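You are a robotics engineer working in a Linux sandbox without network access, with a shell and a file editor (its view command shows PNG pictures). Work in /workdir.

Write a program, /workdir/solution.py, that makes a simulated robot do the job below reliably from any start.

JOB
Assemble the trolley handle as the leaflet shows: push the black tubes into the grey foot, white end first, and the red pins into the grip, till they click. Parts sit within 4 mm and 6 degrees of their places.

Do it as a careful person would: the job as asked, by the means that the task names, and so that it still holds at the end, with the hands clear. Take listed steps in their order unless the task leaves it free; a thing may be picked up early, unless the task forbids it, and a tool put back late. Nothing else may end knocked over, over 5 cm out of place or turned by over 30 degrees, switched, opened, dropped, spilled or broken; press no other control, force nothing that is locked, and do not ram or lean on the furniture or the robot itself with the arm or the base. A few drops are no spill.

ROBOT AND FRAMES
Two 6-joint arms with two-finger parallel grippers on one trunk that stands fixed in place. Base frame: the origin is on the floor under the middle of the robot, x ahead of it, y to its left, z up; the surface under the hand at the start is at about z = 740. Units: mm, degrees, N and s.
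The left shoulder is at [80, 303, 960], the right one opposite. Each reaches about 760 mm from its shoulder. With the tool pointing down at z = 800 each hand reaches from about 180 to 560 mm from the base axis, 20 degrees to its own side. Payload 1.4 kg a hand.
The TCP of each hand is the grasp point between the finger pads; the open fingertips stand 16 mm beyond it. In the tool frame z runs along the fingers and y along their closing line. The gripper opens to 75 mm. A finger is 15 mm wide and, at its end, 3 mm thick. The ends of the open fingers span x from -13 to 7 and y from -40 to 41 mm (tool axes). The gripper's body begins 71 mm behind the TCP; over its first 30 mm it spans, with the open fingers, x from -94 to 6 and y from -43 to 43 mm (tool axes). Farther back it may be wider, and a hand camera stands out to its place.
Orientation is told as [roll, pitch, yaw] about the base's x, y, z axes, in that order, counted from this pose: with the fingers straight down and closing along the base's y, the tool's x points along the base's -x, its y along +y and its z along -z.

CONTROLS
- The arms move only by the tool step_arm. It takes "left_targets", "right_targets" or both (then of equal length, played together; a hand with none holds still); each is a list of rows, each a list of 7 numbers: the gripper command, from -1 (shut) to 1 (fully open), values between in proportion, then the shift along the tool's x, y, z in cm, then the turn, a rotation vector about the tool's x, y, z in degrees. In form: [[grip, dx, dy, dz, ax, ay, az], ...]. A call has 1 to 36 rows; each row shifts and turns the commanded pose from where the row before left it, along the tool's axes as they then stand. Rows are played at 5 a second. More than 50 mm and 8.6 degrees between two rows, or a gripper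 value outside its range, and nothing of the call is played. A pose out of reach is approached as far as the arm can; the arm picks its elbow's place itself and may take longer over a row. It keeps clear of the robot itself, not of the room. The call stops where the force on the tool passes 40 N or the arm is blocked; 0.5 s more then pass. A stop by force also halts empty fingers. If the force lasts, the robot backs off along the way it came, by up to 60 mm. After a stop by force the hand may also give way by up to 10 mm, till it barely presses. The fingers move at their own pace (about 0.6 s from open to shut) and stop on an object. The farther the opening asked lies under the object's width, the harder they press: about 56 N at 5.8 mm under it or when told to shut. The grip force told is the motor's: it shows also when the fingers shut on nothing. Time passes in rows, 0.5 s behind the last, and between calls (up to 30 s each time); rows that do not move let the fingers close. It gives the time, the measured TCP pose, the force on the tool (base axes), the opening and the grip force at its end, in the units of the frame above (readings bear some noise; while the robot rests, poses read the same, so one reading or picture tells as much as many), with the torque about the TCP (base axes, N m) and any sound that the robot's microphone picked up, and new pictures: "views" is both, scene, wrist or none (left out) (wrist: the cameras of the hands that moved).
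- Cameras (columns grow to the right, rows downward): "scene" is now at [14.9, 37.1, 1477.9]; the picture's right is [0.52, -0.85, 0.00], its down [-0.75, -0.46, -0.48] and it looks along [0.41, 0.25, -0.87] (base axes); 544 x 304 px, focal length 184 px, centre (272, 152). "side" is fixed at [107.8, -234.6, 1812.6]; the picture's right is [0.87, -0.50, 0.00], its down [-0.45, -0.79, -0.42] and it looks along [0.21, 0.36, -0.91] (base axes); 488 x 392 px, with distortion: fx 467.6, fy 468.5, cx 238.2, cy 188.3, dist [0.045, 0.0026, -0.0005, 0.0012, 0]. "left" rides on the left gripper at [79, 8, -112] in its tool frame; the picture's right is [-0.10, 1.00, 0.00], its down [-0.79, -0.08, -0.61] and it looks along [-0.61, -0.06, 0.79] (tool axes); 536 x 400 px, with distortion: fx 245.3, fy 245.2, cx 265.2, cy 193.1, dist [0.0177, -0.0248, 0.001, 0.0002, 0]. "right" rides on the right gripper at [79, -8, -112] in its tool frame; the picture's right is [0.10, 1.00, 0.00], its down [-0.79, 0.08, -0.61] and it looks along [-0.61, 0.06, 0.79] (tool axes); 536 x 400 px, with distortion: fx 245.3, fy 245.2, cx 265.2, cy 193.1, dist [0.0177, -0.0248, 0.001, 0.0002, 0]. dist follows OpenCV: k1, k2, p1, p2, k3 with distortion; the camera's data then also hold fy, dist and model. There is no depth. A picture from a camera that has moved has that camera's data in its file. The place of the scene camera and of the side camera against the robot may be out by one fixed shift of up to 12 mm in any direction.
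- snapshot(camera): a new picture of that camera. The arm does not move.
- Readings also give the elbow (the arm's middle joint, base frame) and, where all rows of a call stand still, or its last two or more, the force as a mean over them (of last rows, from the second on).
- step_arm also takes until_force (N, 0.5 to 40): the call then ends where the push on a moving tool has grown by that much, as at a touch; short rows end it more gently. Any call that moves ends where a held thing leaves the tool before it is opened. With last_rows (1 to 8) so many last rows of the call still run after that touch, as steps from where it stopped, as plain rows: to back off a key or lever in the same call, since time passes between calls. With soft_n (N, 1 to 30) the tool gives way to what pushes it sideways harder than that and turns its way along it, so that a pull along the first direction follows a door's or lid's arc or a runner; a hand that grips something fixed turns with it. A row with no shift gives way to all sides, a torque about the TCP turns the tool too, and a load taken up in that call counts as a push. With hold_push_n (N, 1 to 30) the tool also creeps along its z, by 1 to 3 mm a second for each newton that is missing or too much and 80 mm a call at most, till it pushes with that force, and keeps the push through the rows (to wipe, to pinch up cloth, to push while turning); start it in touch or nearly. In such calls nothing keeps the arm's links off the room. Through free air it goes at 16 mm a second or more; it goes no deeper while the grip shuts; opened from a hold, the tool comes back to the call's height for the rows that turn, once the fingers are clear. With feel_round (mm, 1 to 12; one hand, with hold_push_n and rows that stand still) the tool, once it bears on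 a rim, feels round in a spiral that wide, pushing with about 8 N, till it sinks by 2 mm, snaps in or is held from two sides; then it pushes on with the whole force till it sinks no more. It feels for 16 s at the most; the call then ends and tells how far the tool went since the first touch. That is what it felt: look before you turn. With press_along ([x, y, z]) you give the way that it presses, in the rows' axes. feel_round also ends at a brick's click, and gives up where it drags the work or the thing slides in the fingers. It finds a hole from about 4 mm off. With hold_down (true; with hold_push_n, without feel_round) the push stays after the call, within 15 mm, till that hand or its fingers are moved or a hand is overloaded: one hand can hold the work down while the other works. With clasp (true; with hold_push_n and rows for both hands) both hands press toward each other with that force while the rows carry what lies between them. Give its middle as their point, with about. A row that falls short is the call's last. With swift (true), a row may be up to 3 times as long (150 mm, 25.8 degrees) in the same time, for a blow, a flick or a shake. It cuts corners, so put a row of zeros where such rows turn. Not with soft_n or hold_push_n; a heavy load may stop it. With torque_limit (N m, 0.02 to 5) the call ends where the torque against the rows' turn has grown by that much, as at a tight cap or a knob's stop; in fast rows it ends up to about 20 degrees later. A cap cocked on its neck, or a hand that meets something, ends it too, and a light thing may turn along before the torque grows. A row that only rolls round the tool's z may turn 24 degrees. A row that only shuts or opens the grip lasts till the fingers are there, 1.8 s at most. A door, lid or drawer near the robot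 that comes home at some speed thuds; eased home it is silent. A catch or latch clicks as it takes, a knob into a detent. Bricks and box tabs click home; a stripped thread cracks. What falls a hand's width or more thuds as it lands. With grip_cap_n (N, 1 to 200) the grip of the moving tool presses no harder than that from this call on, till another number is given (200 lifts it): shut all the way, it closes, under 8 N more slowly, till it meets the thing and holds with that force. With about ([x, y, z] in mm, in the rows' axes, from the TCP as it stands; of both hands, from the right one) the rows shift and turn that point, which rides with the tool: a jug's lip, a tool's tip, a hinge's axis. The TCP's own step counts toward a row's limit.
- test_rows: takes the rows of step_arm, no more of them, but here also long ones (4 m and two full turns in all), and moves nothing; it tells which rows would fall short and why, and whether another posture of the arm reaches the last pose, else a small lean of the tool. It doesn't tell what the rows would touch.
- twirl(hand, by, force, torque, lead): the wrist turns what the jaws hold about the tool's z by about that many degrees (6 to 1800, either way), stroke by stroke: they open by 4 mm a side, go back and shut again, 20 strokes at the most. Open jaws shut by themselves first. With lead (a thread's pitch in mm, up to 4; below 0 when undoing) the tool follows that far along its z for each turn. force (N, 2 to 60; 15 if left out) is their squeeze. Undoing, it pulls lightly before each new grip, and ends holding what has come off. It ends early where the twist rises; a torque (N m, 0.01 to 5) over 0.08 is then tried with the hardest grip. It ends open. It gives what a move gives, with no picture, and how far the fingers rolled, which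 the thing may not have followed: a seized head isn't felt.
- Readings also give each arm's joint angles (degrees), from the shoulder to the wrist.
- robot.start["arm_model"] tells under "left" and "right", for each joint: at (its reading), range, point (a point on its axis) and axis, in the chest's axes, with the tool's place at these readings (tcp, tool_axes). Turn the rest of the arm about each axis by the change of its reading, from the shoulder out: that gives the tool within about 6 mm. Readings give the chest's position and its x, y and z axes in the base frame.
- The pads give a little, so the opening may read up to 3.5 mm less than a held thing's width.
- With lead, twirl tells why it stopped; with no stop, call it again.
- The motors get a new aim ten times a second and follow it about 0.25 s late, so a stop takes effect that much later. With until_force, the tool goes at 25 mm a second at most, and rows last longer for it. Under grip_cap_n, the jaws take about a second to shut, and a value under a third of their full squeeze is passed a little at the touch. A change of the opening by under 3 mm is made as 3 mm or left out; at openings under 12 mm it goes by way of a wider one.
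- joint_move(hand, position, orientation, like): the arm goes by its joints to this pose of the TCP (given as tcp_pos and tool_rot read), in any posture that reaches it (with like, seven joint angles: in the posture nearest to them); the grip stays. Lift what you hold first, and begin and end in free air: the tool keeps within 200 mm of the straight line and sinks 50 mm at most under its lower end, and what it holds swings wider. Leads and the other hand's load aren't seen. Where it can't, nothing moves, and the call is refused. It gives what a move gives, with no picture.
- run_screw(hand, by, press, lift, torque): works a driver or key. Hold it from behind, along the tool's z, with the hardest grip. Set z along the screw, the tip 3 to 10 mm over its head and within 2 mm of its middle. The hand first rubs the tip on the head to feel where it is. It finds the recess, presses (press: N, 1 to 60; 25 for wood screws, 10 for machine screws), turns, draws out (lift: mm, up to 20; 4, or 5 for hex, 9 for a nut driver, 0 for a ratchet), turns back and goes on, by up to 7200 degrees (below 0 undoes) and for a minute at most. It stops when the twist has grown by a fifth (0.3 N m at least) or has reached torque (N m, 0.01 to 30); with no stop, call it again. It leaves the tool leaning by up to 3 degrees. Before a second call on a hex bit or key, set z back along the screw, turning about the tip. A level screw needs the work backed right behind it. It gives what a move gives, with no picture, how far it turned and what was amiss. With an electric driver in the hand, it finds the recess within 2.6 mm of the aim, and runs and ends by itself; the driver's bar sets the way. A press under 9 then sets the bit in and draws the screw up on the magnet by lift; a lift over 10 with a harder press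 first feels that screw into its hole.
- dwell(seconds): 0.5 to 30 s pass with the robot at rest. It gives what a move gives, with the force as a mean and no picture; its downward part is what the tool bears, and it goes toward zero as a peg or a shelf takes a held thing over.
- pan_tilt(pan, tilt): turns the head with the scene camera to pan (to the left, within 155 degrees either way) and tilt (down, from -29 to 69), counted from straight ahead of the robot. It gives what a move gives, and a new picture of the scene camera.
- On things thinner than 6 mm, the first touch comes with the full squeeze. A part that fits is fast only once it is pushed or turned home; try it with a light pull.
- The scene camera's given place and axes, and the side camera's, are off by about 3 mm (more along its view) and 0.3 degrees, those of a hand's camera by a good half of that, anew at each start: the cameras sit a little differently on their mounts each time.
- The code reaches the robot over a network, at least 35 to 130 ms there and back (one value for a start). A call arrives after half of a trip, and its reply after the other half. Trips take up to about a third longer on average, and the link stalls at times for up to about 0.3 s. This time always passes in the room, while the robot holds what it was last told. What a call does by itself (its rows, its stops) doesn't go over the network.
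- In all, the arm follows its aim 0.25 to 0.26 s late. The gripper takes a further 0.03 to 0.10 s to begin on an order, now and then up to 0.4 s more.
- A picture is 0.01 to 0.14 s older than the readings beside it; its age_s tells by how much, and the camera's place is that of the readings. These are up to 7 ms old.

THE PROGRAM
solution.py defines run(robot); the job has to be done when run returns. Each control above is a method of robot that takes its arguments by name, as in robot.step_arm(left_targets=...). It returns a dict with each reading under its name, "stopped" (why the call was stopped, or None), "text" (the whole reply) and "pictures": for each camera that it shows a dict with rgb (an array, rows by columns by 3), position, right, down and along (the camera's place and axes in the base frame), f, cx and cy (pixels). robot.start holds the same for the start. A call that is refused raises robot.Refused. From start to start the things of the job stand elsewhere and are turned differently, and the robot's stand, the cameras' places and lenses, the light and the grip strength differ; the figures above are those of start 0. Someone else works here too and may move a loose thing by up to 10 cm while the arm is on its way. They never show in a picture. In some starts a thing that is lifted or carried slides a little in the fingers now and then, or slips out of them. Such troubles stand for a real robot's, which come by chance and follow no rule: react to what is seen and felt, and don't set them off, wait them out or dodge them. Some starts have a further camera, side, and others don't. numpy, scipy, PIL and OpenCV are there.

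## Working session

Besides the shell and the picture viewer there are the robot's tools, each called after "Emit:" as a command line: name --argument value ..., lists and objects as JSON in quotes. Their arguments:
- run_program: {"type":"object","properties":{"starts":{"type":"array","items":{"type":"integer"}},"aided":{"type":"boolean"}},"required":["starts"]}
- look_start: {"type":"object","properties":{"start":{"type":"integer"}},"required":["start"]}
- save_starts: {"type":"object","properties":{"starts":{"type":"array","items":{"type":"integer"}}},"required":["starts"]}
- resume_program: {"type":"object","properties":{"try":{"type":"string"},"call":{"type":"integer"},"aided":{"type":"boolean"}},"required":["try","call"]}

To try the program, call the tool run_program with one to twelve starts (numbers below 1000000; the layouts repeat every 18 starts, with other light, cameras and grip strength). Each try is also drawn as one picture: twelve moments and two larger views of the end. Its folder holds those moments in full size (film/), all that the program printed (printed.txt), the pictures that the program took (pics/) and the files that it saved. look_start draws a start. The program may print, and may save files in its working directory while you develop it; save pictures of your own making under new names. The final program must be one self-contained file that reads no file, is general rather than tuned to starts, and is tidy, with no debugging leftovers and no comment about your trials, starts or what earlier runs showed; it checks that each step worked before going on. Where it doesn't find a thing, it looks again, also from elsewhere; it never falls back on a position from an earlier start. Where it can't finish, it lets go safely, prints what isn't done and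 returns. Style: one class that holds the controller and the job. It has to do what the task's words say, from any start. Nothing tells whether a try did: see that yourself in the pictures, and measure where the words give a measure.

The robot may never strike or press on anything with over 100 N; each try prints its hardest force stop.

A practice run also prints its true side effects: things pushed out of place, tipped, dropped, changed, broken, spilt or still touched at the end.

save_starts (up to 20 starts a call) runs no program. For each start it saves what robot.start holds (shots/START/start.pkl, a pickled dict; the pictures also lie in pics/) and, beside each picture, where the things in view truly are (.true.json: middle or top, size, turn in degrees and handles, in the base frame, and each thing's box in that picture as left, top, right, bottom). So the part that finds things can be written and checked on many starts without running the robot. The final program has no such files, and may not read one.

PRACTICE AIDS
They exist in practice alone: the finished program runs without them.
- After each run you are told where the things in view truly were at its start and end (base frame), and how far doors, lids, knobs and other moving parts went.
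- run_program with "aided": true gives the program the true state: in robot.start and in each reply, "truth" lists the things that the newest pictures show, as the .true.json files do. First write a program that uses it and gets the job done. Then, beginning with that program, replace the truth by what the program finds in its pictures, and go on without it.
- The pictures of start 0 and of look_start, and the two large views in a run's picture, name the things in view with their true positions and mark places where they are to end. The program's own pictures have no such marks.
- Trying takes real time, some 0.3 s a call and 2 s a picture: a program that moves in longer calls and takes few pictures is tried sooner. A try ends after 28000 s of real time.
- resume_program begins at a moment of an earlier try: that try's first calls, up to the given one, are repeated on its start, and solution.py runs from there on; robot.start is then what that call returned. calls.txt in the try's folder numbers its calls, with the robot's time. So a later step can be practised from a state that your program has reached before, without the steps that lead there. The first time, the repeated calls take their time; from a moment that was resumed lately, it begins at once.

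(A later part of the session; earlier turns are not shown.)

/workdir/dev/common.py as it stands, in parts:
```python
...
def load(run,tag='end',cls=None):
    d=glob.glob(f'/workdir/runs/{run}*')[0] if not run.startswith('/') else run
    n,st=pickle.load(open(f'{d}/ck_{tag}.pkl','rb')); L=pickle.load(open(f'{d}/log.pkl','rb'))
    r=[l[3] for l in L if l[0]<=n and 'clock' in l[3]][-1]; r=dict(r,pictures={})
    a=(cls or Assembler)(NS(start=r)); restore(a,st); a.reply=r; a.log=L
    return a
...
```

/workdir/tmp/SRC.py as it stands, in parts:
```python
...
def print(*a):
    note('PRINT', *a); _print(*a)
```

```bash
cd /workdir; sed -n '/CK foot/,$p' runs/026_start2/notes.txt | cut -c1-165 | sed 's/ sd \[.*//; s/ FR \[.*w 3.\..//; s/\[740.0, 766.0\]//' | head -150
```

```text
CK foot call 82 t 131.3
[82 131s] join outer 1 -65.0
[82 131s] fetch outer 1
[85 135s] grasp right outer 1
[99 155s] grasp left foot
[109 170s] engage outer 1 -65.0
     true [ -63.9 -153.2    1. ] yaw -5.0 -5.0 z [745.0, 764.0]  est [ -64.3 -153.4    1.8]
     true [ -65.1 -139.2    0. ] yaw -5.0 -5.0 z [744.0, 763.0]  est [ -65.6 -139.5    0.4]
     true [ -66.2 -138.3    1. ] yaw -5.0 -5.0 z [745.0, 764.0]  est [ -65.6 -138.7    1. ]
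     true [ -65.3 -137.2    2. ] yaw -5.0 -5.0 z [745.0, 764.0]  est [ -65.2 -138.5    1.2]
shove 26 0 [122] off [-1.4 27.9 -0.7] rot [ 0.1 -0.2 -0.1] 25.3
shove 22 0.3 [123] off [-1.4 23.1 -2.3] rot [-0.3  0.   0. ] 25.3
shove 16 0.8 [124] off [-0.8 16.2 -2.2] rot [-0.2 -0.   0. ] 25.3
     true [ -64.7 -121.1   -1. ] yaw -5.0 -5.0 z [743.0, 762.0]  est [ -64.9 -121.2   -0.9]
[125 192s] slide outer 1 -65.0 2
shove 2 1.5 [126] off [-0.2  2.4 -1.2] rot [-0.1 -0.1 -0.1] 25.3
[126 194s] release right
[129 199s] snap_home outer 1 -65.0
shove 0 18 [141] off [0.3 2.8 0. ] rot [ 1.   0.1 -0. ] 0.0 heard: snap
[143 224s] release left
CK outer1 call 146 t 228.3
[146 228s] join outer 2 65.0
[146 228s] shift_part right inner 1
[148 232s] grasp right inner 1
[166 258s] release right
[170 264s] fetch outer 2
[170 264s] shift_part left outer 2
[172 270s] grasp left outer 2
[188 294s] release left
[194 304s] grasp right outer 2
[206 322s] grasp left foot
[216 338s] engage outer 2 65.0
     true [  67.4 -150.7    6. ] yaw -5.0 -5.0 z [749.0, 770.0] [740.0, 767.0] est [  67.3 -149.6    7. ]
     true [  64.5 -140.9    2. ] yaw -4.0 -5.0 z [744.0, 765.0] [740.0, 767.0] est [  64.8 -139.5    2. ]
shove 26 0 [221] off [ 0.2 28.   3. ] rot [ 0.3 -0.3  0. ] 25.3
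shove 22 0.3 [222] off [ 1.3 22.1  0.2] rot [ 0.  -0.1 -0.1] 25.3
shove 16 0.8 [223] off [ 1.3 15.   0.3] rot [ 0.2 -0.2  0. ] 25.3
     true [  65.9 -122.7    0. ] yaw -5.0 -5.0 z [743.0, 762.0]  est [  66.4 -120.8   -0.6]
[224 350s] slide outer 2 65.0 2
shove 2 1.5 [225] off [ 1.5  1.8 -1.4] rot [-0.1 -0.2 -0.2] 25.3
[225 353s] release right
[228 358s] snap_home outer 2 65.0
shove 0 18 [243] off [ 1.3  2.  -0.6] rot [ 0.9  0.5 -0. ] 0.0
shove 0 24 [244] off [ 1.3  2.  -0.6] rot [ 0.9  0.5 -0. ] 0.0 heard: snap
[246 389s] release left
CK outer2 call 249 t 394.3
[249 394s] join bezel 0
[249 394s] fetch bezel
[249 394s] shift_part left bezel
[251 400s] grasp left bezel
[266 422s] release left
[272 432s] grasp right bezel
[289 454s] grasp left foot
[299 470s] engage bezel 0
     true [   2.  -251.8    4. ] yaw -5.0 -5.0 z [744.0, 770.0] [740.0, 767.0] est [   0.9 -251.2    6.6]
     true [   1.  -240.8    0. ] yaw -5.0 -5.0 z  [740.0, 767.0] est [   0.2 -239.2    2.1]
     true [   1.  -240.8    0. ] yaw -5.0 -5.0 z  [740.0, 766.0] est [   0.2 -239.1    1.5]
shove 18 0 [313] off [-0.1 20.1  1.8] rot [-0.2 -0.1 -0. ] 25.1
shove 13 0.3 [314] off [ 0.9 17.1  0. ] rot [-0.3 -0.1 -0.3] 25.1
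shove 7 0.8 [315] off [ 1.5  5.5 -0. ] rot [ 0.3  0.  -0. ] 25.1
     true [   0.6 -224.8    0. ] yaw -5.0 -5.0 z  [740.0, 766.0] est [  -1.  -222.4    0.7]
[316 491s] slide bezel 0 2
shove 2 1.5 [317] off [0.7 1.6 1.1] rot [ 0.5  0.1 -0. ] 25.1
[317 494s] push_home bezel 0
shove 0 5 [318] off [ 0.1 -0.   0.1] rot [0.6 0.3 0.1] 25.1
     true [   0.9 -216.7    0. ] yaw -5.0 -5.0 z  [740.0, 766.0] est [  -1.2 -215.2    1. ]
[319 497s] release right
[322 502s] release left
CK bezel call 325 t 507.4
[325 507s] join inner 2 -65.0
[325 507s] fetch inner 2
[327 511s] grasp right inner 2
PRINT Trouble: no free way for the right hand
[327 511s] recover
[327 511s] release right
[329 515s] search
[329 515s] join inner 2 -65.0
[329 515s] fetch inner 2
[329 515s] grasp right inner 2
PRINT Trouble: no free way for the right hand
[329 515s] recover
[329 515s] release right
[331 518s] search
[331 518s] join inner 2 -65.0
[331 518s] fetch inner 2
[331 518s] grasp right inner 2
[343 536s] grasp left foot
[352 550s] engage inner 2 -65.0
     true [ -63.1 -379.9    3. ] yaw -5.0 -5.0 z [749.0, 764.0]  est [ -66.5 -380.3    3.3]
     true [ -61.2 -367.7    0. ] yaw -5.0 -5.0 z [747.0, 760.0]  est [ -65.3 -368.7    0.6]
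shove 226 0 [357] off [ -1.2 227.3   0.2] rot [-0.2 -0.1 -0. ] 20.3
shove 221 0.3 [358] off [ -0.5 221.3  -0.5] rot [0.  0.2 0.1] 20.3
shove 215 0.8 [359] off [ -0.5 216.1  -0.7] rot [-0.  -0.2 -0.1] 20.3
     true [ -61.8 -348.7    0. ] yaw -5.0 -5.0 z [746.0, 760.0]  est [ -66.1 -350.9   -0.4]
[360 563s] slide inner 2 -65.0 146.09727714258585
shove 171 1.5 [361] off [ -0.3 169.6  -0.1] rot [-0.1 -0.2  0.1] 20.3
shove 146 1.5 [362] off [ -0.8 146.5   0.3] rot [ 0.4 -0.2  0.1] 20.3
[362 570s] release right
[365 575s] grasp right inner 2
[374 586s] slide inner 2 -65.0 2
shove 104 1.5 [375] off [ -1.  103.1   0.5] rot [-0.1  0.2  0.4] 20.2
shove 58 1.5 [376] off [-1.6 59.5  0.3] rot [-0.   0.  -0.3] 20.2
shove 14 1.5 [377] off [-0.7 14.4  0.8] rot [-0.   0.1  0.1] 20.2
shove 2 1.5 [378] off [-1.1  5.3  0.2] rot [-0.2  0.2 -0.1] 20.2
[378 602s] push_home inner 2 -65.0
shove 0 5 [379] off [-1.6  5.7 -1.6] rot [-0.5  0.6  0.1] 20.2
     true [ -64.2 -138.1    0. ] yaw -4.0 -5.0 z [746.0, 759.0]  est [ -64.2 -146.7  -15.6]
shove 0 9 [381] off [  0.2  12.3 -18.2] rot [-1.4  0.6 -0.4] 20.2
     true [ -65.3 -137.2    1. ] yaw -5.0 -5.0 z [746.0, 761.0]  est [ -66.  -147.8  -17.1]
shove 0 13 [383] off [ -0.5  12.6 -20. ] rot [-1.6  0.6 -0.3] 20.2
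     true [ -66.3 -137.3    1. ] yaw -5.0 -5.0 z [746.0, 762.0]  est [ -66.4 -147.5  -15.5]
shove 0 18 [385] off [ -1.1  11.7 -20.4] rot [-1.9  0.6 -0.3] 20.2
     true [ -66.3 -137.3    2. ] yaw -5.0 -5.0 z [746.0, 764.0]  est [ -66.2 -146.4  -15.8]
PRINT Trouble: the inner 2 does not go home
[386 618s] recover
[386 618s] release right
[389 623s] release left
[392 628s] search
[392 628s] join inner 2 -65.0
[392 628s] grasp left foot
[401 639s] grasp right inner 2
PRINT Trouble: the inner 2 has moved
[406 644s] recover
[406 644s] release right
[408 648s] release left
[411 653s] search
[411 653s] join inner 2 -65.0
[411 653s] grasp left foot
[424 668s] grasp right inner 2
PRINT Trouble: the inner 2 has moved
[431 676s] recover
[431 676s] release right
[433 680s] release left
[436 684s] search
[436 684s] join inner 2 -65.0
[436 684s] grasp left foot
[445 696s] grasp right inner 2
PRINT Trouble: the inner 2 has moved
PRINT EXC Trouble('the inner 2 has moved') drive:1741 > body:1773 > attempt:1672 > join:1659 > grasp:1272
cpu 41
CK end call 450 t 701.1
```

```bash
cd /workdir && f() { cut -c1-165 | sed 's/ sd \[.*//; s/ FR \[.*w 3.\..//; s/\[740.0, 766.0\]//'; }; grep -B5 -A1 "41 N" runs/026_start5/notes.txt | f; sed -n '/CK outer2/,$p' runs/026_start5/notes.txt | f | head -42; echo ======; grep -B4 "blocked\|sticks" runs/026_start3/notes.txt | f;  python3 - <<'E'
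import pickle
for s in (3,5):
  L=pickle.load(open(f'/workdir/runs/026_start{s}/log.pkl','rb'))
  for l in L:
    if l[3].get('stopped'): print(l[0],{k:len(v) for k,v in l[2].items()},[x for x in l[3]['text'].split('\n') if 'reach' in x or 'ft_force' in x or 'heard' in x or 'tcp_pos' in x])
E
```

```text
[292 409s] snap_home outer 2 65.0
shove 0 18 [306] off [ 0.2  2.6 -0. ] rot [0.8 0.5 0.3] 0.0
shove 0 24 [307] off [ 0.2  2.6 -0. ] rot [0.8 0.5 0.3] 0.0
shove 0 29 [308] off [ 0.2  2.6 -0. ] rot [0.8 0.5 0.3] 0.0
shove 0 33 [309] off [ 0.2  2.6 -0. ] rot [0.8 0.5 0.3] 0.0
PRINT Trouble: stopped in row 13 (left hand): the force on the tool passed its limit at 41 N (the readings are from after the stop); the commanded pose is now the me
[310 449s] recover
CK outer2 call 353 t 503.0
[353 503s] join bezel 0
[353 503s] fetch bezel
[353 503s] shift_part left bezel
[355 508s] grasp left bezel
[381 542s] release left
[387 553s] grasp right bezel
[406 578s] grasp left foot
[422 598s] engage bezel 0
     true [   1.5 -251.5   12. ] yaw -4.0 -4.0 z [751.0, 779.0] [740.0, 767.0] est [   0.4 -250.1   13.9]
     true [   1.7 -239.5    0. ] yaw -4.0 -4.0 z [740.0, 767.0] [740.0, 767.0] est [   0.4 -238.2    2.2]
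     true [   1.7 -239.5    0. ] yaw -4.0 -4.0 z [740.0, 767.0] [740.0, 767.0] est [   0.  -238.7    2.2]
     true [   1.7 -239.5    0. ] yaw -4.0 -4.0 z  [740.0, 767.0] est [   0.2 -238.4    1.9]
shove 18 0 [447] off [-1.9 20.6  3.2] rot [-0.4  0.3  0.2] 25.1
shove 13 0.3 [448] off [-1.8 19.9  2.9] rot [-0.8  0.4  0.3] 25.1
     true [   1.5 -236.5    1. ] yaw -4.0 -4.0 z [740.0, 769.0]  est [  -1.3 -235.3    3. ]
shove 27 0 [450] off [ 1.4 24.4  1.9] rot [ 1.1 -0.2  0.2] 25.1
     true [   1.6 -238.5    0. ] yaw -3.0 -4.0 z  [740.0, 766.0] est [  -0.7 -239.1    1.6]
     true [   3.6 -238.3    0. ] yaw -4.0 -4.0 z [740.0, 767.0]  est [   1.5 -237.9    1.8]
     true [   2.8 -240.4    0. ] yaw -4.0 -4.0 z [740.0, 767.0]  est [   0.1 -239.3    1.7]
     true [   3.7 -239.3    0. ] yaw -4.0 -4.0 z  [740.0, 766.0] est [   0.9 -239.2    1.1]
shove 18 0 [475] off [-0.7 20.6  2.8] rot [-0.4  0.3  0.2] 25.1
shove 13 0.3 [476] off [-1.2 20.5  3. ] rot [-0.9  0.3  0.3] 25.1
     true [   1.5 -236.5    1. ] yaw -4.0 -4.0 z [740.0, 768.0]  est [  -1.  -235.7    2.8]
shove 27 0 [478] off [ 1.  24.2  1.5] rot [ 0.6 -0.1  0.1] 25.1
     true [   1.6 -238.5    0. ] yaw -3.0 -4.0 z  [740.0, 766.0] est [  -0.9 -239.1    1.4]
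     true [   2.8 -240.4    0. ] yaw -4.0 -4.0 z [740.0, 767.0]  est [  -0.2 -240.2    1.5]
shove 18 0 [486] off [ 0.2 21.   4.7] rot [0.2 0.2 0. ] 25.1
shove 13 0.3 [487] off [-0.4 20.2  1.8] rot [-0.8  0.1  0.4] 25.1
     true [   3.5 -236.3    1. ] yaw -4.0 -4.0 z [741.0, 768.0]  est [   0.6 -235.1    2.5]
shove 27 0 [489] off [ 0.7 24.9  1.4] rot [ 1.2  0.  -0.2] 25.1
     true [   1.8 -240.5    0. ] yaw -4.0 -4.0 z  [740.0, 766.0] est [  -0.9 -239.9    1.2]
     true [   3.7 -239.3    0. ] yaw -4.0 -4.0 z [740.0, 767.0]  est [   1.5 -238.8    1.2]
shove 18 0 [497] off [ 2.  21.2  4.2] rot [ 0.1 -0.   0.2] 25.1
shove 13 0.3 [498] off [ 1.3 20.6  2.9] rot [-1.   0.3  0.1] 25.1
     true [   3.6 -237.3    1. ] yaw -4.0 -4.0 z [740.0, 769.0]  est [   1.8 -235.6    2.5]
shove 27 0 [500] off [ 1.7 24.6  1.4] rot [ 1.  -0.2 -0. ] 25.1
     true [   1.7 -239.5    0. ] yaw -4.0 -4.0 z [740.0, 767.0]  est [  -0.1 -239.5    1.6]
     true [   0.8 -240.5    0. ] yaw -4.0 -4.0 z [740.0, 767.0]  est [  -1.1 -239.6    1.8]
     true [   0.7 -239.5    0. ] yaw -4.0 -4.0 z [740.0, 767.0]  est [  -0.9 -239.     1.4]
     true [   1.7 -239.5    0. ] yaw -4.0 -4.0 z  [740.0, 766.0] est [  -1.  -239.1    1.3]
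shove 18 0 [518] off [-2.2 21.6  2.3] rot [0.1 0.1 0. ] 25.1
======
[179 282s] snap_home outer 2 65.0
shove 0 18 [194] off [ 0.7  1.7 -0.4] rot [ 0.9  0.5 -0.1] 0.0
shove 0 24 [195] off [ 0.7  1.7 -0.4] rot [ 0.9  0.5 -0.1] 0.0
shove 0 29 [196] off [ 0.7  1.7 -0.4] rot [ 0.9  0.5 -0.1] 0.0
PRINT Trouble: stopped in row 11 (left hand): the arm was blocked (arm near the other arm); the commanded pose is now the measured one
--
[217 343s] snap_home outer 2 65.0
shove 0 18 [230] off [ 0.6  1.5 -0.4] rot [0.8 0.5 0.2] 0.0
shove 0 24 [231] off [ 0.6  1.5 -0.4] rot [0.8 0.5 0.2] 0.0
shove 0 29 [232] off [ 0.6  1.5 -0.4] rot [0.8 0.5 0.2] 0.0
PRINT Trouble: stopped in row 12 (right hand): the arm was blocked; the commanded pose is now the measured one
--
[254 398s] snap_home outer 2 65.0
shove 0 18 [271] off [ 0.6  2.4 -0.7] rot [0.6 0.5 0.4] 0.0
shove 0 24 [272] off [ 0.6  2.4 -0.7] rot [0.6 0.5 0.4] 0.0
shove 0 29 [273] off [ 0.6  2.4 -0.7] rot [0.6 0.5 0.4] 0.0
PRINT Trouble: stopped in row 14 (right hand): the arm was blocked; the commanded pose is now the measured one
--
shove 2 16.5 [558] off [2.7 8.1 4.3] rot [ 0.2  0.1 -0.6] 20.2
     true [ -64.5 -137.3    0. ] yaw -8.0 -8.0 z [746.0, 761.0]  est [ -64.  -143.1    3.6]
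shove 2 19.5 [560] off [4.2 8.6 5.2] rot [ 0.6  0.2 -0.9] 20.2
     true [ -64.5 -137.3    0. ] yaw -8.0 -8.0 z [746.0, 761.0]  est [ -63.4 -142.9    4.3]
PRINT Trouble: the inner 1 sticks
197 {'right_targets': 23, 'left_targets': 23, 'views': 4} ['left_tcp_pos: [513.5, 245.0, 758.1]', 'left_ft_force: [1.6, 0.3, -0.3]', 'right_tcp_pos: [537.7, 20.0, 773.7]', 'right_ft_force: [-1.0, -1.2, -0.6]']
233 {'right_targets': 23, 'left_targets': 23, 'views': 4} ['left_tcp_pos: [510.9, 244.7, 759.5]', 'left_ft_force: [-0.7, 2.4, -0.4]', 'left hand out of reach, approached as far as the arm can: row 11 (row 11: the arm would meet the other arm; short by 9.0 mm and 2.0 degrees)', 'right_tcp_pos: [534.4, 15.9, 769.8]', 'right_ft_force: [-1.0, -2.7, 0.4]']
274 {'right_targets': 23, 'left_targets': 23, 'views': 4} ['left_tcp_pos: [513.9, 230.1, 762.5]', 'left_ft_force: [-1.1, 2.5, 0.1]', 'right_tcp_pos: [527.8, 2.1, 768.3]', 'right_ft_force: [-1.2, -3.3, -0.2]']
310 {'right_targets': 25, 'left_targets': 25, 'views': 4} ['left_tcp_pos: [403.5, 315.1, 755.8]', 'left_ft_force: [-0.1, 2.0, 0.0]', 'right_tcp_pos: [412.6, 77.8, 759.3]', 'right_ft_force: [-0.8, -1.8, 0.3]', 'heard: snap']
```

```bash
cd /workdir && python3 - <<'E'
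import pickle
def show(s,ns):
  L=pickle.load(open(f'/workdir/runs/026_start{s}/log.pkl','rb'))
  for l in L:
    if l[0] in ns and 'clock' in l[3]:
        r=l[3]; print(l[0],'R',r['right_tcp_pos'],r['right_tool_rot'],'L',r['left_tcp_pos'],r['left_tool_rot'],[(t['name'][:2],t['centre'],t['yaw'],t['foot_top_z']) for t in r['truth'] if t['name'] in('outer tube','handle foot')])
show(5,range(304,311)); print(); show(5,(447,448,475)); print(); show(3,range(193,198))
E
```

```text
304 R [427.4, 61.6, 756.6] [55.6, -1.3, -13.3] L [401.9, 308.0, 753.5] [0.2, -3.3, -6.2] [('ha', [382.0, 308.0, 753.0], -5.0, [740.0, 767.0]), ('ou', [308.0, 206.0, 752.0], -5.0, [741.0, 763.0]), ('ou', [438.0, 194.0, 751.0], -4.0, [740.0, 762.0])]
305 R [428.8, 69.9, 758.5] [55.3, -1.1, -13.4] L [401.9, 308.0, 753.4] [0.2, -3.3, -6.2] [('ha', [382.0, 308.0, 753.0], -5.0, [740.0, 767.0]), ('ou', [308.0, 206.0, 752.0], -5.0, [741.0, 763.0]), ('ou', [438.0, 194.0, 751.0], -4.0, [740.0, 762.0])]
306 R [426.2, 72.4, 759.1] [54.4, -1.8, -13.6] L [402.1, 309.2, 753.2] [-0.3, -3.4, -6.1] [('ha', [382.0, 308.0, 753.0], -5.0, [740.0, 766.0]), ('ou', [308.0, 206.0, 753.0], -5.0, [744.0, 762.0]), ('ou', [437.0, 195.0, 753.0], -5.0, [744.0, 762.0])]
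307 R [424.9, 74.0, 760.8] [53.3, -2.8, -13.5] L [402.5, 309.4, 753.5] [0.0, -3.5, -6.2] [('ha', [382.0, 309.0, 753.0], -5.0, [740.0, 766.0]), ('ou', [309.0, 207.0, 753.0], -5.0, [743.0, 762.0]), ('ou', [437.0, 196.0, 753.0], -5.0, [744.0, 763.0])]
308 R [423.9, 73.1, 761.8] [52.4, -3.7, -13.6] L [402.7, 310.3, 753.2] [-0.2, -3.6, -6.4] [('ha', [382.0, 310.0, 753.0], -5.0, [740.0, 766.0]), ('ou', [308.0, 208.0, 753.0], -5.0, [744.0, 762.0]), ('ou', [436.0, 196.0, 753.0], -6.0, [744.0, 763.0])]
309 R [424.5, 73.9, 764.1] [51.6, -4.9, -13.5] L [402.6, 311.7, 753.7] [0.1, -3.6, -6.2] [('ha', [382.0, 311.0, 753.0], -4.0, [740.0, 766.0]), ('ou', [309.0, 209.0, 753.0], -4.0, [744.0, 762.0]), ('ou', [437.0, 198.0, 754.0], -5.0, [744.0, 764.0])]
310 R [412.6, 77.8, 759.3] [49.1, -5.3, -12.3] L [403.5, 315.1, 755.8] [1.4, -3.5, -7.7] [('ha', [384.0, 316.0, 753.0], -6.0, [740.0, 767.0]), ('ou', [308.0, 217.0, 751.0], -6.0, [740.0, 763.0]), ('ou', [437.0, 203.0, 751.0], -6.0, [740.0, 763.0])]

447 R [356.4, 63.7, 763.5] [-0.9, 2.7, -4.7] L [374.4, 305.0, 755.6] [0.3, -3.0, -4.8] [('ha', [373.0, 303.0, 753.0], -4.0, [740.0, 766.0]), ('ou', [302.0, 200.0, 752.0], -4.0, [741.0, 763.0]), ('ou', [431.0, 192.0, 752.0], -4.0, [741.0, 762.0])]
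448 R [356.4, 64.8, 763.8] [-1.3, 2.8, -4.6] L [374.5, 305.0, 755.8] [0.2, -3.1, -4.8] [('ha', [373.0, 303.0, 753.0], -4.0, [740.0, 766.0]), ('ou', [302.0, 200.0, 752.0], -4.0, [741.0, 763.0]), ('ou', [431.0, 192.0, 752.0], -4.0, [741.0, 762.0])]
475 R [357.7, 63.7, 763.5] [-1.1, 2.7, -4.8] L [374.4, 304.6, 755.7] [0.2, -3.1, -4.8] [('ha', [373.0, 303.0, 753.0], -4.0, [740.0, 766.0]), ('ou', [302.0, 200.0, 752.0], -4.0, [741.0, 763.0]), ('ou', [432.0, 192.0, 752.0], -4.0, [742.0, 762.0])]

193 R [540.3, 7.3, 762.9] [56.2, -1.0, -4.2] L [513.8, 238.6, 754.6] [0.1, -2.4, -3.1] [('ha', [495.0, 241.0, 753.0], -5.0, [740.0, 766.0]), ('ou', [551.0, 128.0, 751.0], -4.0, [740.0, 762.0]), ('ou', [421.0, 139.0, 753.0], -5.0, [744.0, 762.0])]
194 R [539.8, 7.2, 765.3] [55.0, -1.5, -4.3] L [514.0, 239.4, 754.8] [0.2, -2.5, -2.9] [('ha', [495.0, 241.0, 753.0], -4.0, [740.0, 766.0]), ('ou', [551.0, 128.0, 752.0], -5.0, [743.0, 762.0]), ('ou', [422.0, 140.0, 753.0], -4.0, [744.0, 762.0])]
195 R [538.6, 7.9, 769.4] [53.6, -1.8, -4.1] L [514.1, 240.6, 755.1] [0.2, -2.6, -2.7] [('ha', [495.0, 242.0, 753.0], -4.0, [740.0, 766.0]), ('ou', [550.0, 129.0, 754.0], -5.0, [744.0, 764.0]), ('ou', [422.0, 140.0, 753.0], -4.0, [744.0, 762.0])]
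196 R [541.2, 9.5, 775.5] [52.1, -2.9, -4.2] L [514.7, 241.6, 754.8] [0.6, -2.8, -2.4] [('ha', [495.0, 244.0, 753.0], -3.0, [740.0, 766.0]), ('ou', [552.0, 131.0, 756.0], -4.0, [744.0, 768.0]), ('ou', [424.0, 140.0, 753.0], -3.0, [744.0, 762.0])]
197 R [537.7, 20.0, 773.7] [51.3, -4.3, -3.2] L [513.5, 245.0, 758.1] [1.7, -2.2, -2.0] [('ha', [495.0, 248.0, 753.0], -3.0, [740.0, 767.0]), ('ou', [551.0, 137.0, 751.0], -4.0, [740.0, 762.0]), ('ou', [424.0, 145.0, 752.0], -3.0, [741.0, 763.0])]
```

```bash
cd /workdir && ls && wc -l src/*.py && cat src/a_geo.py src/b_shapes.py
```

```text
dev
mk.sh
nt.sh
pics
runs
shots
solution.py
src
start0
tmp
  172 src/a_geo.py
  164 src/b_shapes.py
  287 src/c_vision.py
  179 src/d_state.py
  191 src/e_see.py
  146 src/f_move.py
  285 src/g_plan.py
  240 src/h_job.py
   19 src/i_run.py
 1683 total
"""Two-handed assembly of the trolley handle.

Lengths are in mm, angles in degrees, forces in N. Poses are 4 x 4 transforms; a twist is a shift and a rotation vector.
"""
from bisect import insort
from itertools import islice, product
from types import SimpleNamespace as NS

import cv2
import numpy as np
from scipy.spatial import ConvexHull
from scipy.spatial.transform import Rotation

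TABLE = 740.0
HANDS = ('left', 'right')
SIDE = {'left': 1.0, 'right': -1.0}
OTHER = {'left': 'right', 'right': 'left'}
DOWN = np.diag([-1.0, 1.0, -1.0, 1.0])


# ---------------------------------------------------------------- geometry

def shift(x=0.0, y=0.0, z=0.0):
    T = np.eye(4)
    T[:3, 3] = x, y, z
    return T


def turn(axis, degrees):
    c, s = np.cos(np.radians(degrees)), np.sin(np.radians(degrees))
    i, j = {'x': (1, 2), 'y': (2, 0), 'z': (0, 1)}[axis]
    T = np.eye(4)
    T[i, i] = T[j, j] = c
    T[i, j], T[j, i] = -s, s
    return T


def inv(T):
    out = np.eye(4)
    out[:3, :3] = T[:3, :3].T
    out[:3, 3] = -T[:3, :3].T @ T[:3, 3]
    return out


def apply(T, points):
    return np.asarray(points, float) @ T[:3, :3].T + T[:3, 3]


def from_twist(v):
    T = shift(*v[:3])
    T[:3, :3] = cv2.Rodrigues(np.radians(np.asarray(v[3:], float)))[0]
    return T


def to_twist(T):
    return np.r_[T[:3, 3], np.degrees(Rotation.from_matrix(T[:3, :3]).as_rotvec())]


def adjoint(T):
    """Carries a twist of the frame at T over to the frame that T is given in."""
    A = np.zeros((6, 6))
    A[:3, :3] = A[3:, 3:] = T[:3, :3]
    A[:3, 3:] = np.radians(np.cross(T[:3, 3], T[:3, :3].T).T)
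    return A


def flat(x, y, z, yaw):
    return shift(x, y, z) @ turn('z', yaw)


def yaw_of(T):
    return np.degrees(np.arctan2(-T[0, 1], T[1, 1]))


def wrap(angle, period=360.0):
    return (angle + period / 2) % period - period / 2


def pointing(x, y, z, yaw=0.0, tilt=0.0):
    """A tool pose with the fingers down, turned by yaw and then tipped forward by tilt."""
    return flat(x, y, z, yaw) @ turn('y', -tilt) @ DOWN


# ---------------------------------------------------------------- arms

JOINT_LOW = np.array([-100.0, -60.0, 22.0, -83.0, 8.0, -112.0])
JOINT_HIGH = np.array([100.0, 112.0, 169.0, 83.0, 172.0, 112.0])
JOINT_SPRING = np.radians([80.0, 80.0, 80.0, 10.0, 10.0, 10.0])
LINK_MASSES = ((1, (0, 0, 130), 1.3), (2, (-55, 0, 120), 1.0), (3, (0, 0, 40), 0.45), (4, (0, 0, 0), 0.35), (5, (0, 0, 70), 0.7))


def arm_base(hand):
    return shift(60, 300 * SIDE[hand], 959.65)


def joint_frames(hand, q):
    """Frames behind each of the six joints, then that of the TCP."""
    s = SIDE[hand]
    steps = (arm_base(hand) @ turn('z', -s * q[0]), shift(20.1, 0, 0) @ turn('y', q[1]),
             shift(0, 0, 264) @ turn('y', q[2]), shift(-60, 0, 244.9) @ turn('y', q[3]),
             shift(0, 0, 73.6) @ turn('x', -s * (q[4] - 90)), turn('z', -s * q[5]), shift(44.05, 0, 166.5))
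    frames = [steps[0]]
    for step in steps[1:]:
        frames.append(frames[-1] @ step)
    return frames


def forward(hand, q):
    return joint_frames(hand, q)[-1]


def jacobian(hand, frames):
    """Base-frame shift of the TCP and turn of the tool for one radian of each joint."""
    s = SIDE[hand]
    axes = np.array([f[:3, k] * g for f, k, g in zip(frames, (2, 1, 1, 1, 0, 2), (-s, 1, 1, 1, -s, -s))])
    levers = frames[-1][:3, 3] - np.array([f[:3, 3] for f in frames[:6]])
    return np.vstack([np.cross(axes, levers).T, axes.T])


def wrench(T, point, force):
    """A force at a point, as force and torque about the origin of T."""
    return np.r_[force, np.cross(point - T[:3, 3], force)]


def own_weight(hand, frames):
    """What the arm's weight puts on each joint, in N m."""
    J = jacobian(hand, frames)
    return sum(wrench(frames[-1], apply(frames[k], middle), (0, 0, -9.81 * mass)) @ J * (np.arange(6) <= k)
               for k, middle, mass in LINK_MASSES) / 1000


def inverse(hand, T):
    """Joint angles for one or many TCP poses; where a pose is too far off, the elbow comes out straight."""
    s = SIDE[hand]
    x, y, z = np.moveaxis(T[..., :3, 3] - T[..., :3, :3] @ (44.05, 0, 166.5) - arm_base(hand)[:3, 3], -1, 0)
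    swing = np.arctan2(y, x)
    outward = np.cos(swing) * T[..., 0, 2] + np.sin(swing) * T[..., 1, 2]
    side = [np.cos(swing) * T[..., 1, k] - np.sin(swing) * T[..., 0, k] for k in range(3)]
    pitch, lean, roll = np.arctan2(outward, T[..., 2, 2]) % (2 * np.pi), -np.arcsin(np.clip(side[2], -1, 1)), np.arctan2(side[0], side[1])
    r, z = np.hypot(x, y) - 20.1 - 73.6 * np.sin(pitch), z - 73.6 * np.cos(pitch)
    fore, crook = np.hypot(60, 244.9), np.arctan2(60, 244.9)
    bend = np.arccos(np.clip((r * r + z * z - 264 ** 2 - fore ** 2) / (2 * 264 * fore), -1, 1))
    upper = np.arctan2(r, z) - np.arctan2(fore * np.sin(bend), 264 + fore * np.cos(bend))
    return np.degrees(np.stack([-s * swing, upper, bend + crook, pitch - upper - bend - crook, np.pi / 2 - s * lean, -s * roll], -1))


def spare_of(q):
    """The degrees left to the nearest joint limit (negative: out of reach)."""
    return np.minimum(q - JOINT_LOW, JOINT_HIGH - q).min(-1)


def ready_pose(hand, z):
    return pointing(360, 280 * SIDE[hand], z, 0, 10)


def glide(hand, A, B, pace=28.0):
    """Tool poses from A to B that start and end gently, at about `pace` mm a row, with the wrist turning the way it can."""
    ends = []
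    for T in (A, B):
        angles = Rotation.from_matrix((T @ DOWN)[:3, :3]).as_euler('ZYX', degrees=True)
        swing = -SIDE[hand] * inverse(hand, T)[0]
        ends.append(np.r_[T[:3, 3], swing + wrap(angles[0] - swing), angles[1:]])
    change = ends[1] - ends[0]
    count = int(max(np.linalg.norm(change[:3]), 5.6 * np.linalg.norm(change[3:])) / pace) + 2
    shares = (1 - np.cos(np.pi * np.arange(1, count + 1) / count)) / 2
    return [flat(*v[:4]) @ turn('y', v[4]) @ turn('x', v[5]) @ DOWN for v in ends[0] + shares[:, None] * change]


def read_pose(reply, hand):
    T = shift(*reply[hand + '_tcp_pos'])
    T[:3, :3] = Rotation.from_euler('xyz', reply[hand + '_tool_rot'], degrees=True).as_matrix()
    return T @ DOWN


# ---------------------------------------------------------------- shapes
# A part's frame has its origin in the part's middle, x across the handle, y toward the foot's closed back and z up.
# A pin's y runs from its head to its tip.

SOCKET = 65.0


def block(xs, ys, zs):
    return np.array([(x, y, z) for x in xs for y in ys for z in zs], float)


def sleeve(x, outer, bore):
    """Four walls round a rectangular bore along y; outer and bore list (y, half width, half height)."""
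    rings = list(outer) + list(bore)
    walls = [[(x + s * a, y, e * b) for y, a, b in rings for s in (-1, 1)] for e in (-1, 1)]
    walls += [[(x + e * a, y, s * b) for y, a, b in rings for s in (-1, 1)] for e in (-1, 1)]
    return [np.array(w, float) for w in walls]


def turned(*rings):
    """A round solid along y; rings list (y, radius)."""
    a = np.arange(24) * np.pi / 12
    return np.vstack([np.c_[r * np.cos(a), np.full(24, y), r * np.sin(a)] for y, r in rings])


def rounded(half, y0, y1, height, r):
    ways = [(np.cos(a) * np.cos(e), np.sin(a) * np.cos(e), np.sin(e)) for a in np.radians([0, 30, 60, 90]) for e in np.radians([0, 30, 60])]
    corner = np.array(ways + [(0, 0, 1)]) * r + (half - r, (y1 - y0) / 2 - r, height - r)
    return np.vstack([corner * signs for signs in block((-1, 1), (-1, 1), (-1, 1))]) + (0, (y0 + y1) / 2, 0)


def web(y0, y1, height):
    half, wall = SOCKET - 16.8, 2.0
    solids = [block((-half, half), ys, zs) for ys, zs in
              (((y0, y0 + wall), (-height, height)), ((y1 - wall, y1), (-height, height)), ((y0 + wall, y1 - wall), (-1, 1)))]
    return solids + [block((x - wall / 2, x + wall / 2), (y0 + wall, y1 - wall), (-height, height)) for x in (-24, 0, 24)]


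def hole_rim(x, y, z, radius):
    a = np.arange(17) * np.pi / 8
    points = np.c_[x + radius * np.cos(a), y + radius * np.sin(a), np.full(17, z)]
    return [(p, q, (0, 0, 1)) for p, q in zip(points, points[1:])]


def prism(outline, height):
    return np.vstack([np.c_[outline, np.full(len(outline), z)] for z in (TABLE, TABLE + height)])


def skin(solids, pitch):
    """Points spread over the faces of convex solids."""
    points = []
    for solid in solids:
        for a, b, c in solid[ConvexHull(solid).simplices]:
            n = int(np.linalg.norm([b - a, c - a, c - b], axis=1).max() / pitch) + 1
            points += [a + (b - a) * i / n + (c - a) * j / n for i in range(n + 1) for j in range(n + 1 - i)]
    points = np.array(points)
    return np.vstack([points[np.unique(np.round(points / pitch), axis=0, return_index=True)[1]], *solids])


def faces_of(solids, margins=0.0):
    """The planes that bound some convex solids, and where each solid's planes begin in that list."""
    planes = [np.unique(np.round(ConvexHull(s).equations, 6), axis=0) - (0, 0, 0, margin)
              for s, margin in zip(solids, np.broadcast_to(margins, len(solids)))]
    return NS(planes=np.vstack(planes).astype(np.float32), starts=np.cumsum([0] + [len(p) for p in planes[:-1]]), solids=solids)


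def distance_to(body, points):
    """Roughly how far each point lies outside the nearest solid (negative: inside)."""
    d = np.asarray(points, np.float32) @ body.planes[:, :3].T + body.planes[:, 3]
    return np.maximum.reduceat(d, body.starts, 1).min(1)


def ray_hits(body, eye, points, reach, grow=0.0):
    """Whether the line from the eye toward each point meets a solid within `reach` times the way to the point."""
    normals = body.planes[:, :3]
    gap = (grow - normals @ eye - body.planes[:, 3]).astype(np.float32)
    rate = (points - eye).astype(np.float32) @ normals.T
    t = gap / np.where(np.abs(rate) < 1e-6, 1e-6, rate)
    enter = np.maximum.reduceat(np.where(rate <= -1e-6, t, 0), body.starts, 1)
    leave = np.minimum.reduceat(np.where(rate <= -1e-6, np.inf, t), body.starts, 1)
    return ((enter < leave) & (enter < np.reshape(reach, (-1, 1)))).any(1)


def make_shape(solids, marks=(), boxes=(), rest=0.0, colour='dark', pitch=2.5):
    """Points along every true edge of a union of convex solids, with the faces that meet there.

    marks are lines drawn on faces, boxes the footprint as (x0, x1, y0, y1), rest the height of the middle over the table.
    """
    edges = [(np.array(a, float), np.array(b, float), n, n, 1) for a, b, n in marks]
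    for points in solids:
        hull = ConvexHull(points)
        for i, near in enumerate(hull.neighbors):
            for j in near[near > i]:
                n, m = hull.equations[i, :3], hull.equations[j, :3]
                if n @ m < 0.9995:
                    a, b = np.intersect1d(hull.simplices[i], hull.simplices[j])
                    edges.append((points[a], points[b], n, m, 0))
    rows = []
    for a, b, n, m, drawn in edges:
        length = np.linalg.norm(b - a)
        count = int(np.ceil(length / pitch))
        rows += [np.r_[a + (b - a) * (i + 0.5) / count, (b - a) / length, n, m, length / count, drawn] for i in range(count)]
    rows = np.array(rows)
    body = faces_of(solids)
    point, along, n, drawn = rows[:, :3], rows[:, 3:6], rows[:, 6:9], rows[:, 13] > 0
    around = (np.arange(24) + 0.5) * np.pi / 12
    filled = sum(distance_to(body, point + 0.2 * (np.cos(a) * n + np.sin(a) * np.cross(along, n))) < 0 for a in around)
    smooth = ((n * rows[:, 9:12]).sum(1) > 0.8) & ~drawn
    keep = drawn | (filled < 21) & ((filled != 12) | smooth)
    bulk = [block(b[:2], b[2:], (-rest, rest)) for b in boxes] if boxes and colour != 'red' else solids
    return NS(point=point[keep], along=along[keep], faces=rows[keep, 6:12].reshape(-1, 2, 3), length=rows[keep, 12], drawn=drawn[keep],
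              smooth=smooth[keep], hollow=(filled > 12)[keep] & ~drawn[keep], body=body, bulk=faces_of(bulk),
              skin=skin(bulk, 10), boxes=boxes, rest=rest, colour=colour)


def part_shapes():
    foot = [rounded(88, 9.5, 20, 13, 2.3)] + web(-14.3, 9.5, 12)
    bezel = web(-15, 10.5, 11)
    arc = np.radians(np.arange(0, 91, 15))
    corners = [(s * (65.4 + 15 * np.cos(a)), -24 - 15 * np.sin(a), z) for s in (-1, 1) for a in arc for z in (-13, 13)]
    grip = [np.vstack([corners, block((-80.4, 80.4), [-9.2], (-13, 13))])]
    for x in (-SOCKET, SOCKET):
        foot += sleeve(x, [(-20, 16.8, 13), (9.5, 16.8, 13)], [(-20, 15.3, 11.4), (-17, 13.3, 9.3), (9.5, 13.3, 9.3)])
        bezel += sleeve(x, [(-5.6, 16.8, 13), (15, 16.8, 13)], [(15, 15.3, 11.4), (12, 13.3, 9.3), (-5.6, 13.3, 9.3)])
        bezel += sleeve(x, [(-5.6, 18.8, 13), (-15, 18.8, 13)], [(-15, 12.8, 8.8), (-12, 10.8, 6.85), (-5.6, 10.8, 6.85)])
        grip += sleeve(x, [(-9.2, 15.4, 13), (39, 15.4, 13)], [(39, 12.8, 8.8), (36, 10.8, 6.85), (-9.2, 10.8, 6.85)])
    outer = sleeve(0, [(-115, 13, 9), (105, 13, 9)], [(-115, 11.5, 7.5), (105, 11.5, 7.5)])
    outer.append(np.vstack([block((-13, 13), (105, 111), (-9, 9)), block((-11.5, 11.5), [115], (-7.5, 7.5))]))
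    seam = [((-13, 105, 9), (13, 105, 9), (0, 0, 1))] + [((13 * s, 105, -9), (13 * s, 105, 9), (s, 0, 0)) for s in (-1, 1)]
    inner = sleeve(0, [(-135, 10.5, 6.5), (135, 10.5, 6.5)], [(-135, 9.3, 5.3), (135, 9.3, 5.3)])
    pin = [turned((-15.5, 7.5), (-6, 7.5)), turned((-6, 3), (12.5, 3), (15.5, 1.7))]
    return dict(
        foot=make_shape(foot, (), [(-88, 88, 9.5, 20), (-81.8, 81.8, -14.3, 9.5), (-81.8, -48.2, -20, -14.3), (48.2, 81.8, -20, -14.3)], 13),
        bezel=make_shape(bezel, (), [(-83, 83, -15, 10.5), (-81.8, -48.2, 10.5, 15), (48.2, 81.8, 10.5, 15)], 13),
        grip=make_shape(grip, hole_rim(-SOCKET, 24.5, 13, 3.6) + hole_rim(SOCKET, 24.5, 13, 3.6),
                        [(-79, 79, -39, -9.2), (-80.4, -49.6, -25, 39), (49.6, 80.4, -25, 39)], 13),
        outer=make_shape(outer, seam, [(-13, 13, -115, 115)], 9),
        inner=make_shape(inner, hole_rim(0, -120.5, 6.5, 3.6) + hole_rim(0, 120.5, 6.5, 3.6), [(-10.5, 10.5, -135, 135)], 6.5, 'silver'),
        pin=make_shape(pin, (), [(-7.5, 7.5, -15.5, -6), (-3, 3, -6, 15)], 7.5, 'red', 1.2),
        block=make_shape([block((-48, 48), (-22, 22), (-10, 10))], (), [(-48, 48, -22, 22)], 10, 'wood'))


def finger_solids(width):
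    solids = []
    for s in (-1, 1):
        cuts = [block((6, far), (s * width / 2, s * (width / 2 + thick)), [z])
                for z, far, thick in ((16, -6, 3), (-9, -24, 9), (-48, -60, 25), (-56, -92, 26), (-69, -92, 26))]
        solids += [np.vstack(cuts[0:2]), np.vstack(cuts[1:3]), np.vstack(cuts[2:5])]
    return solids


PALM = [block((-94, 5), (-46, 46), (-101, -62)), block((-75, -13), (-31, 31), (-205, -101))]
UPPER_ARM = [(1, block((-32, 32), (-42, 42), (-35, 295))), (2, block((-98, 40), (-48, 48), (-40, 70)))]
LOWER_ARM = [(2, block((-95, -25), (-38, 38), (0, 280))), (3, block((-36, 36), (-42, 42), (-36, 108))),
             (6, block((62, 96), (-22, 22), (-140, -100))), (6, block((-15, 80), (-16, 16), (-150, -122)))]
BASE_PLATE = block((-300, 152), (-375, 375), (895, 922))


def arm_solids(hand, q):
    """Upper arm, forearm, wrist and hand camera in the base frame."""
    frames = joint_frames(hand, q)
    return [apply(frames[k], solid) for k, solid in UPPER_ARM + LOWER_ARM]
```

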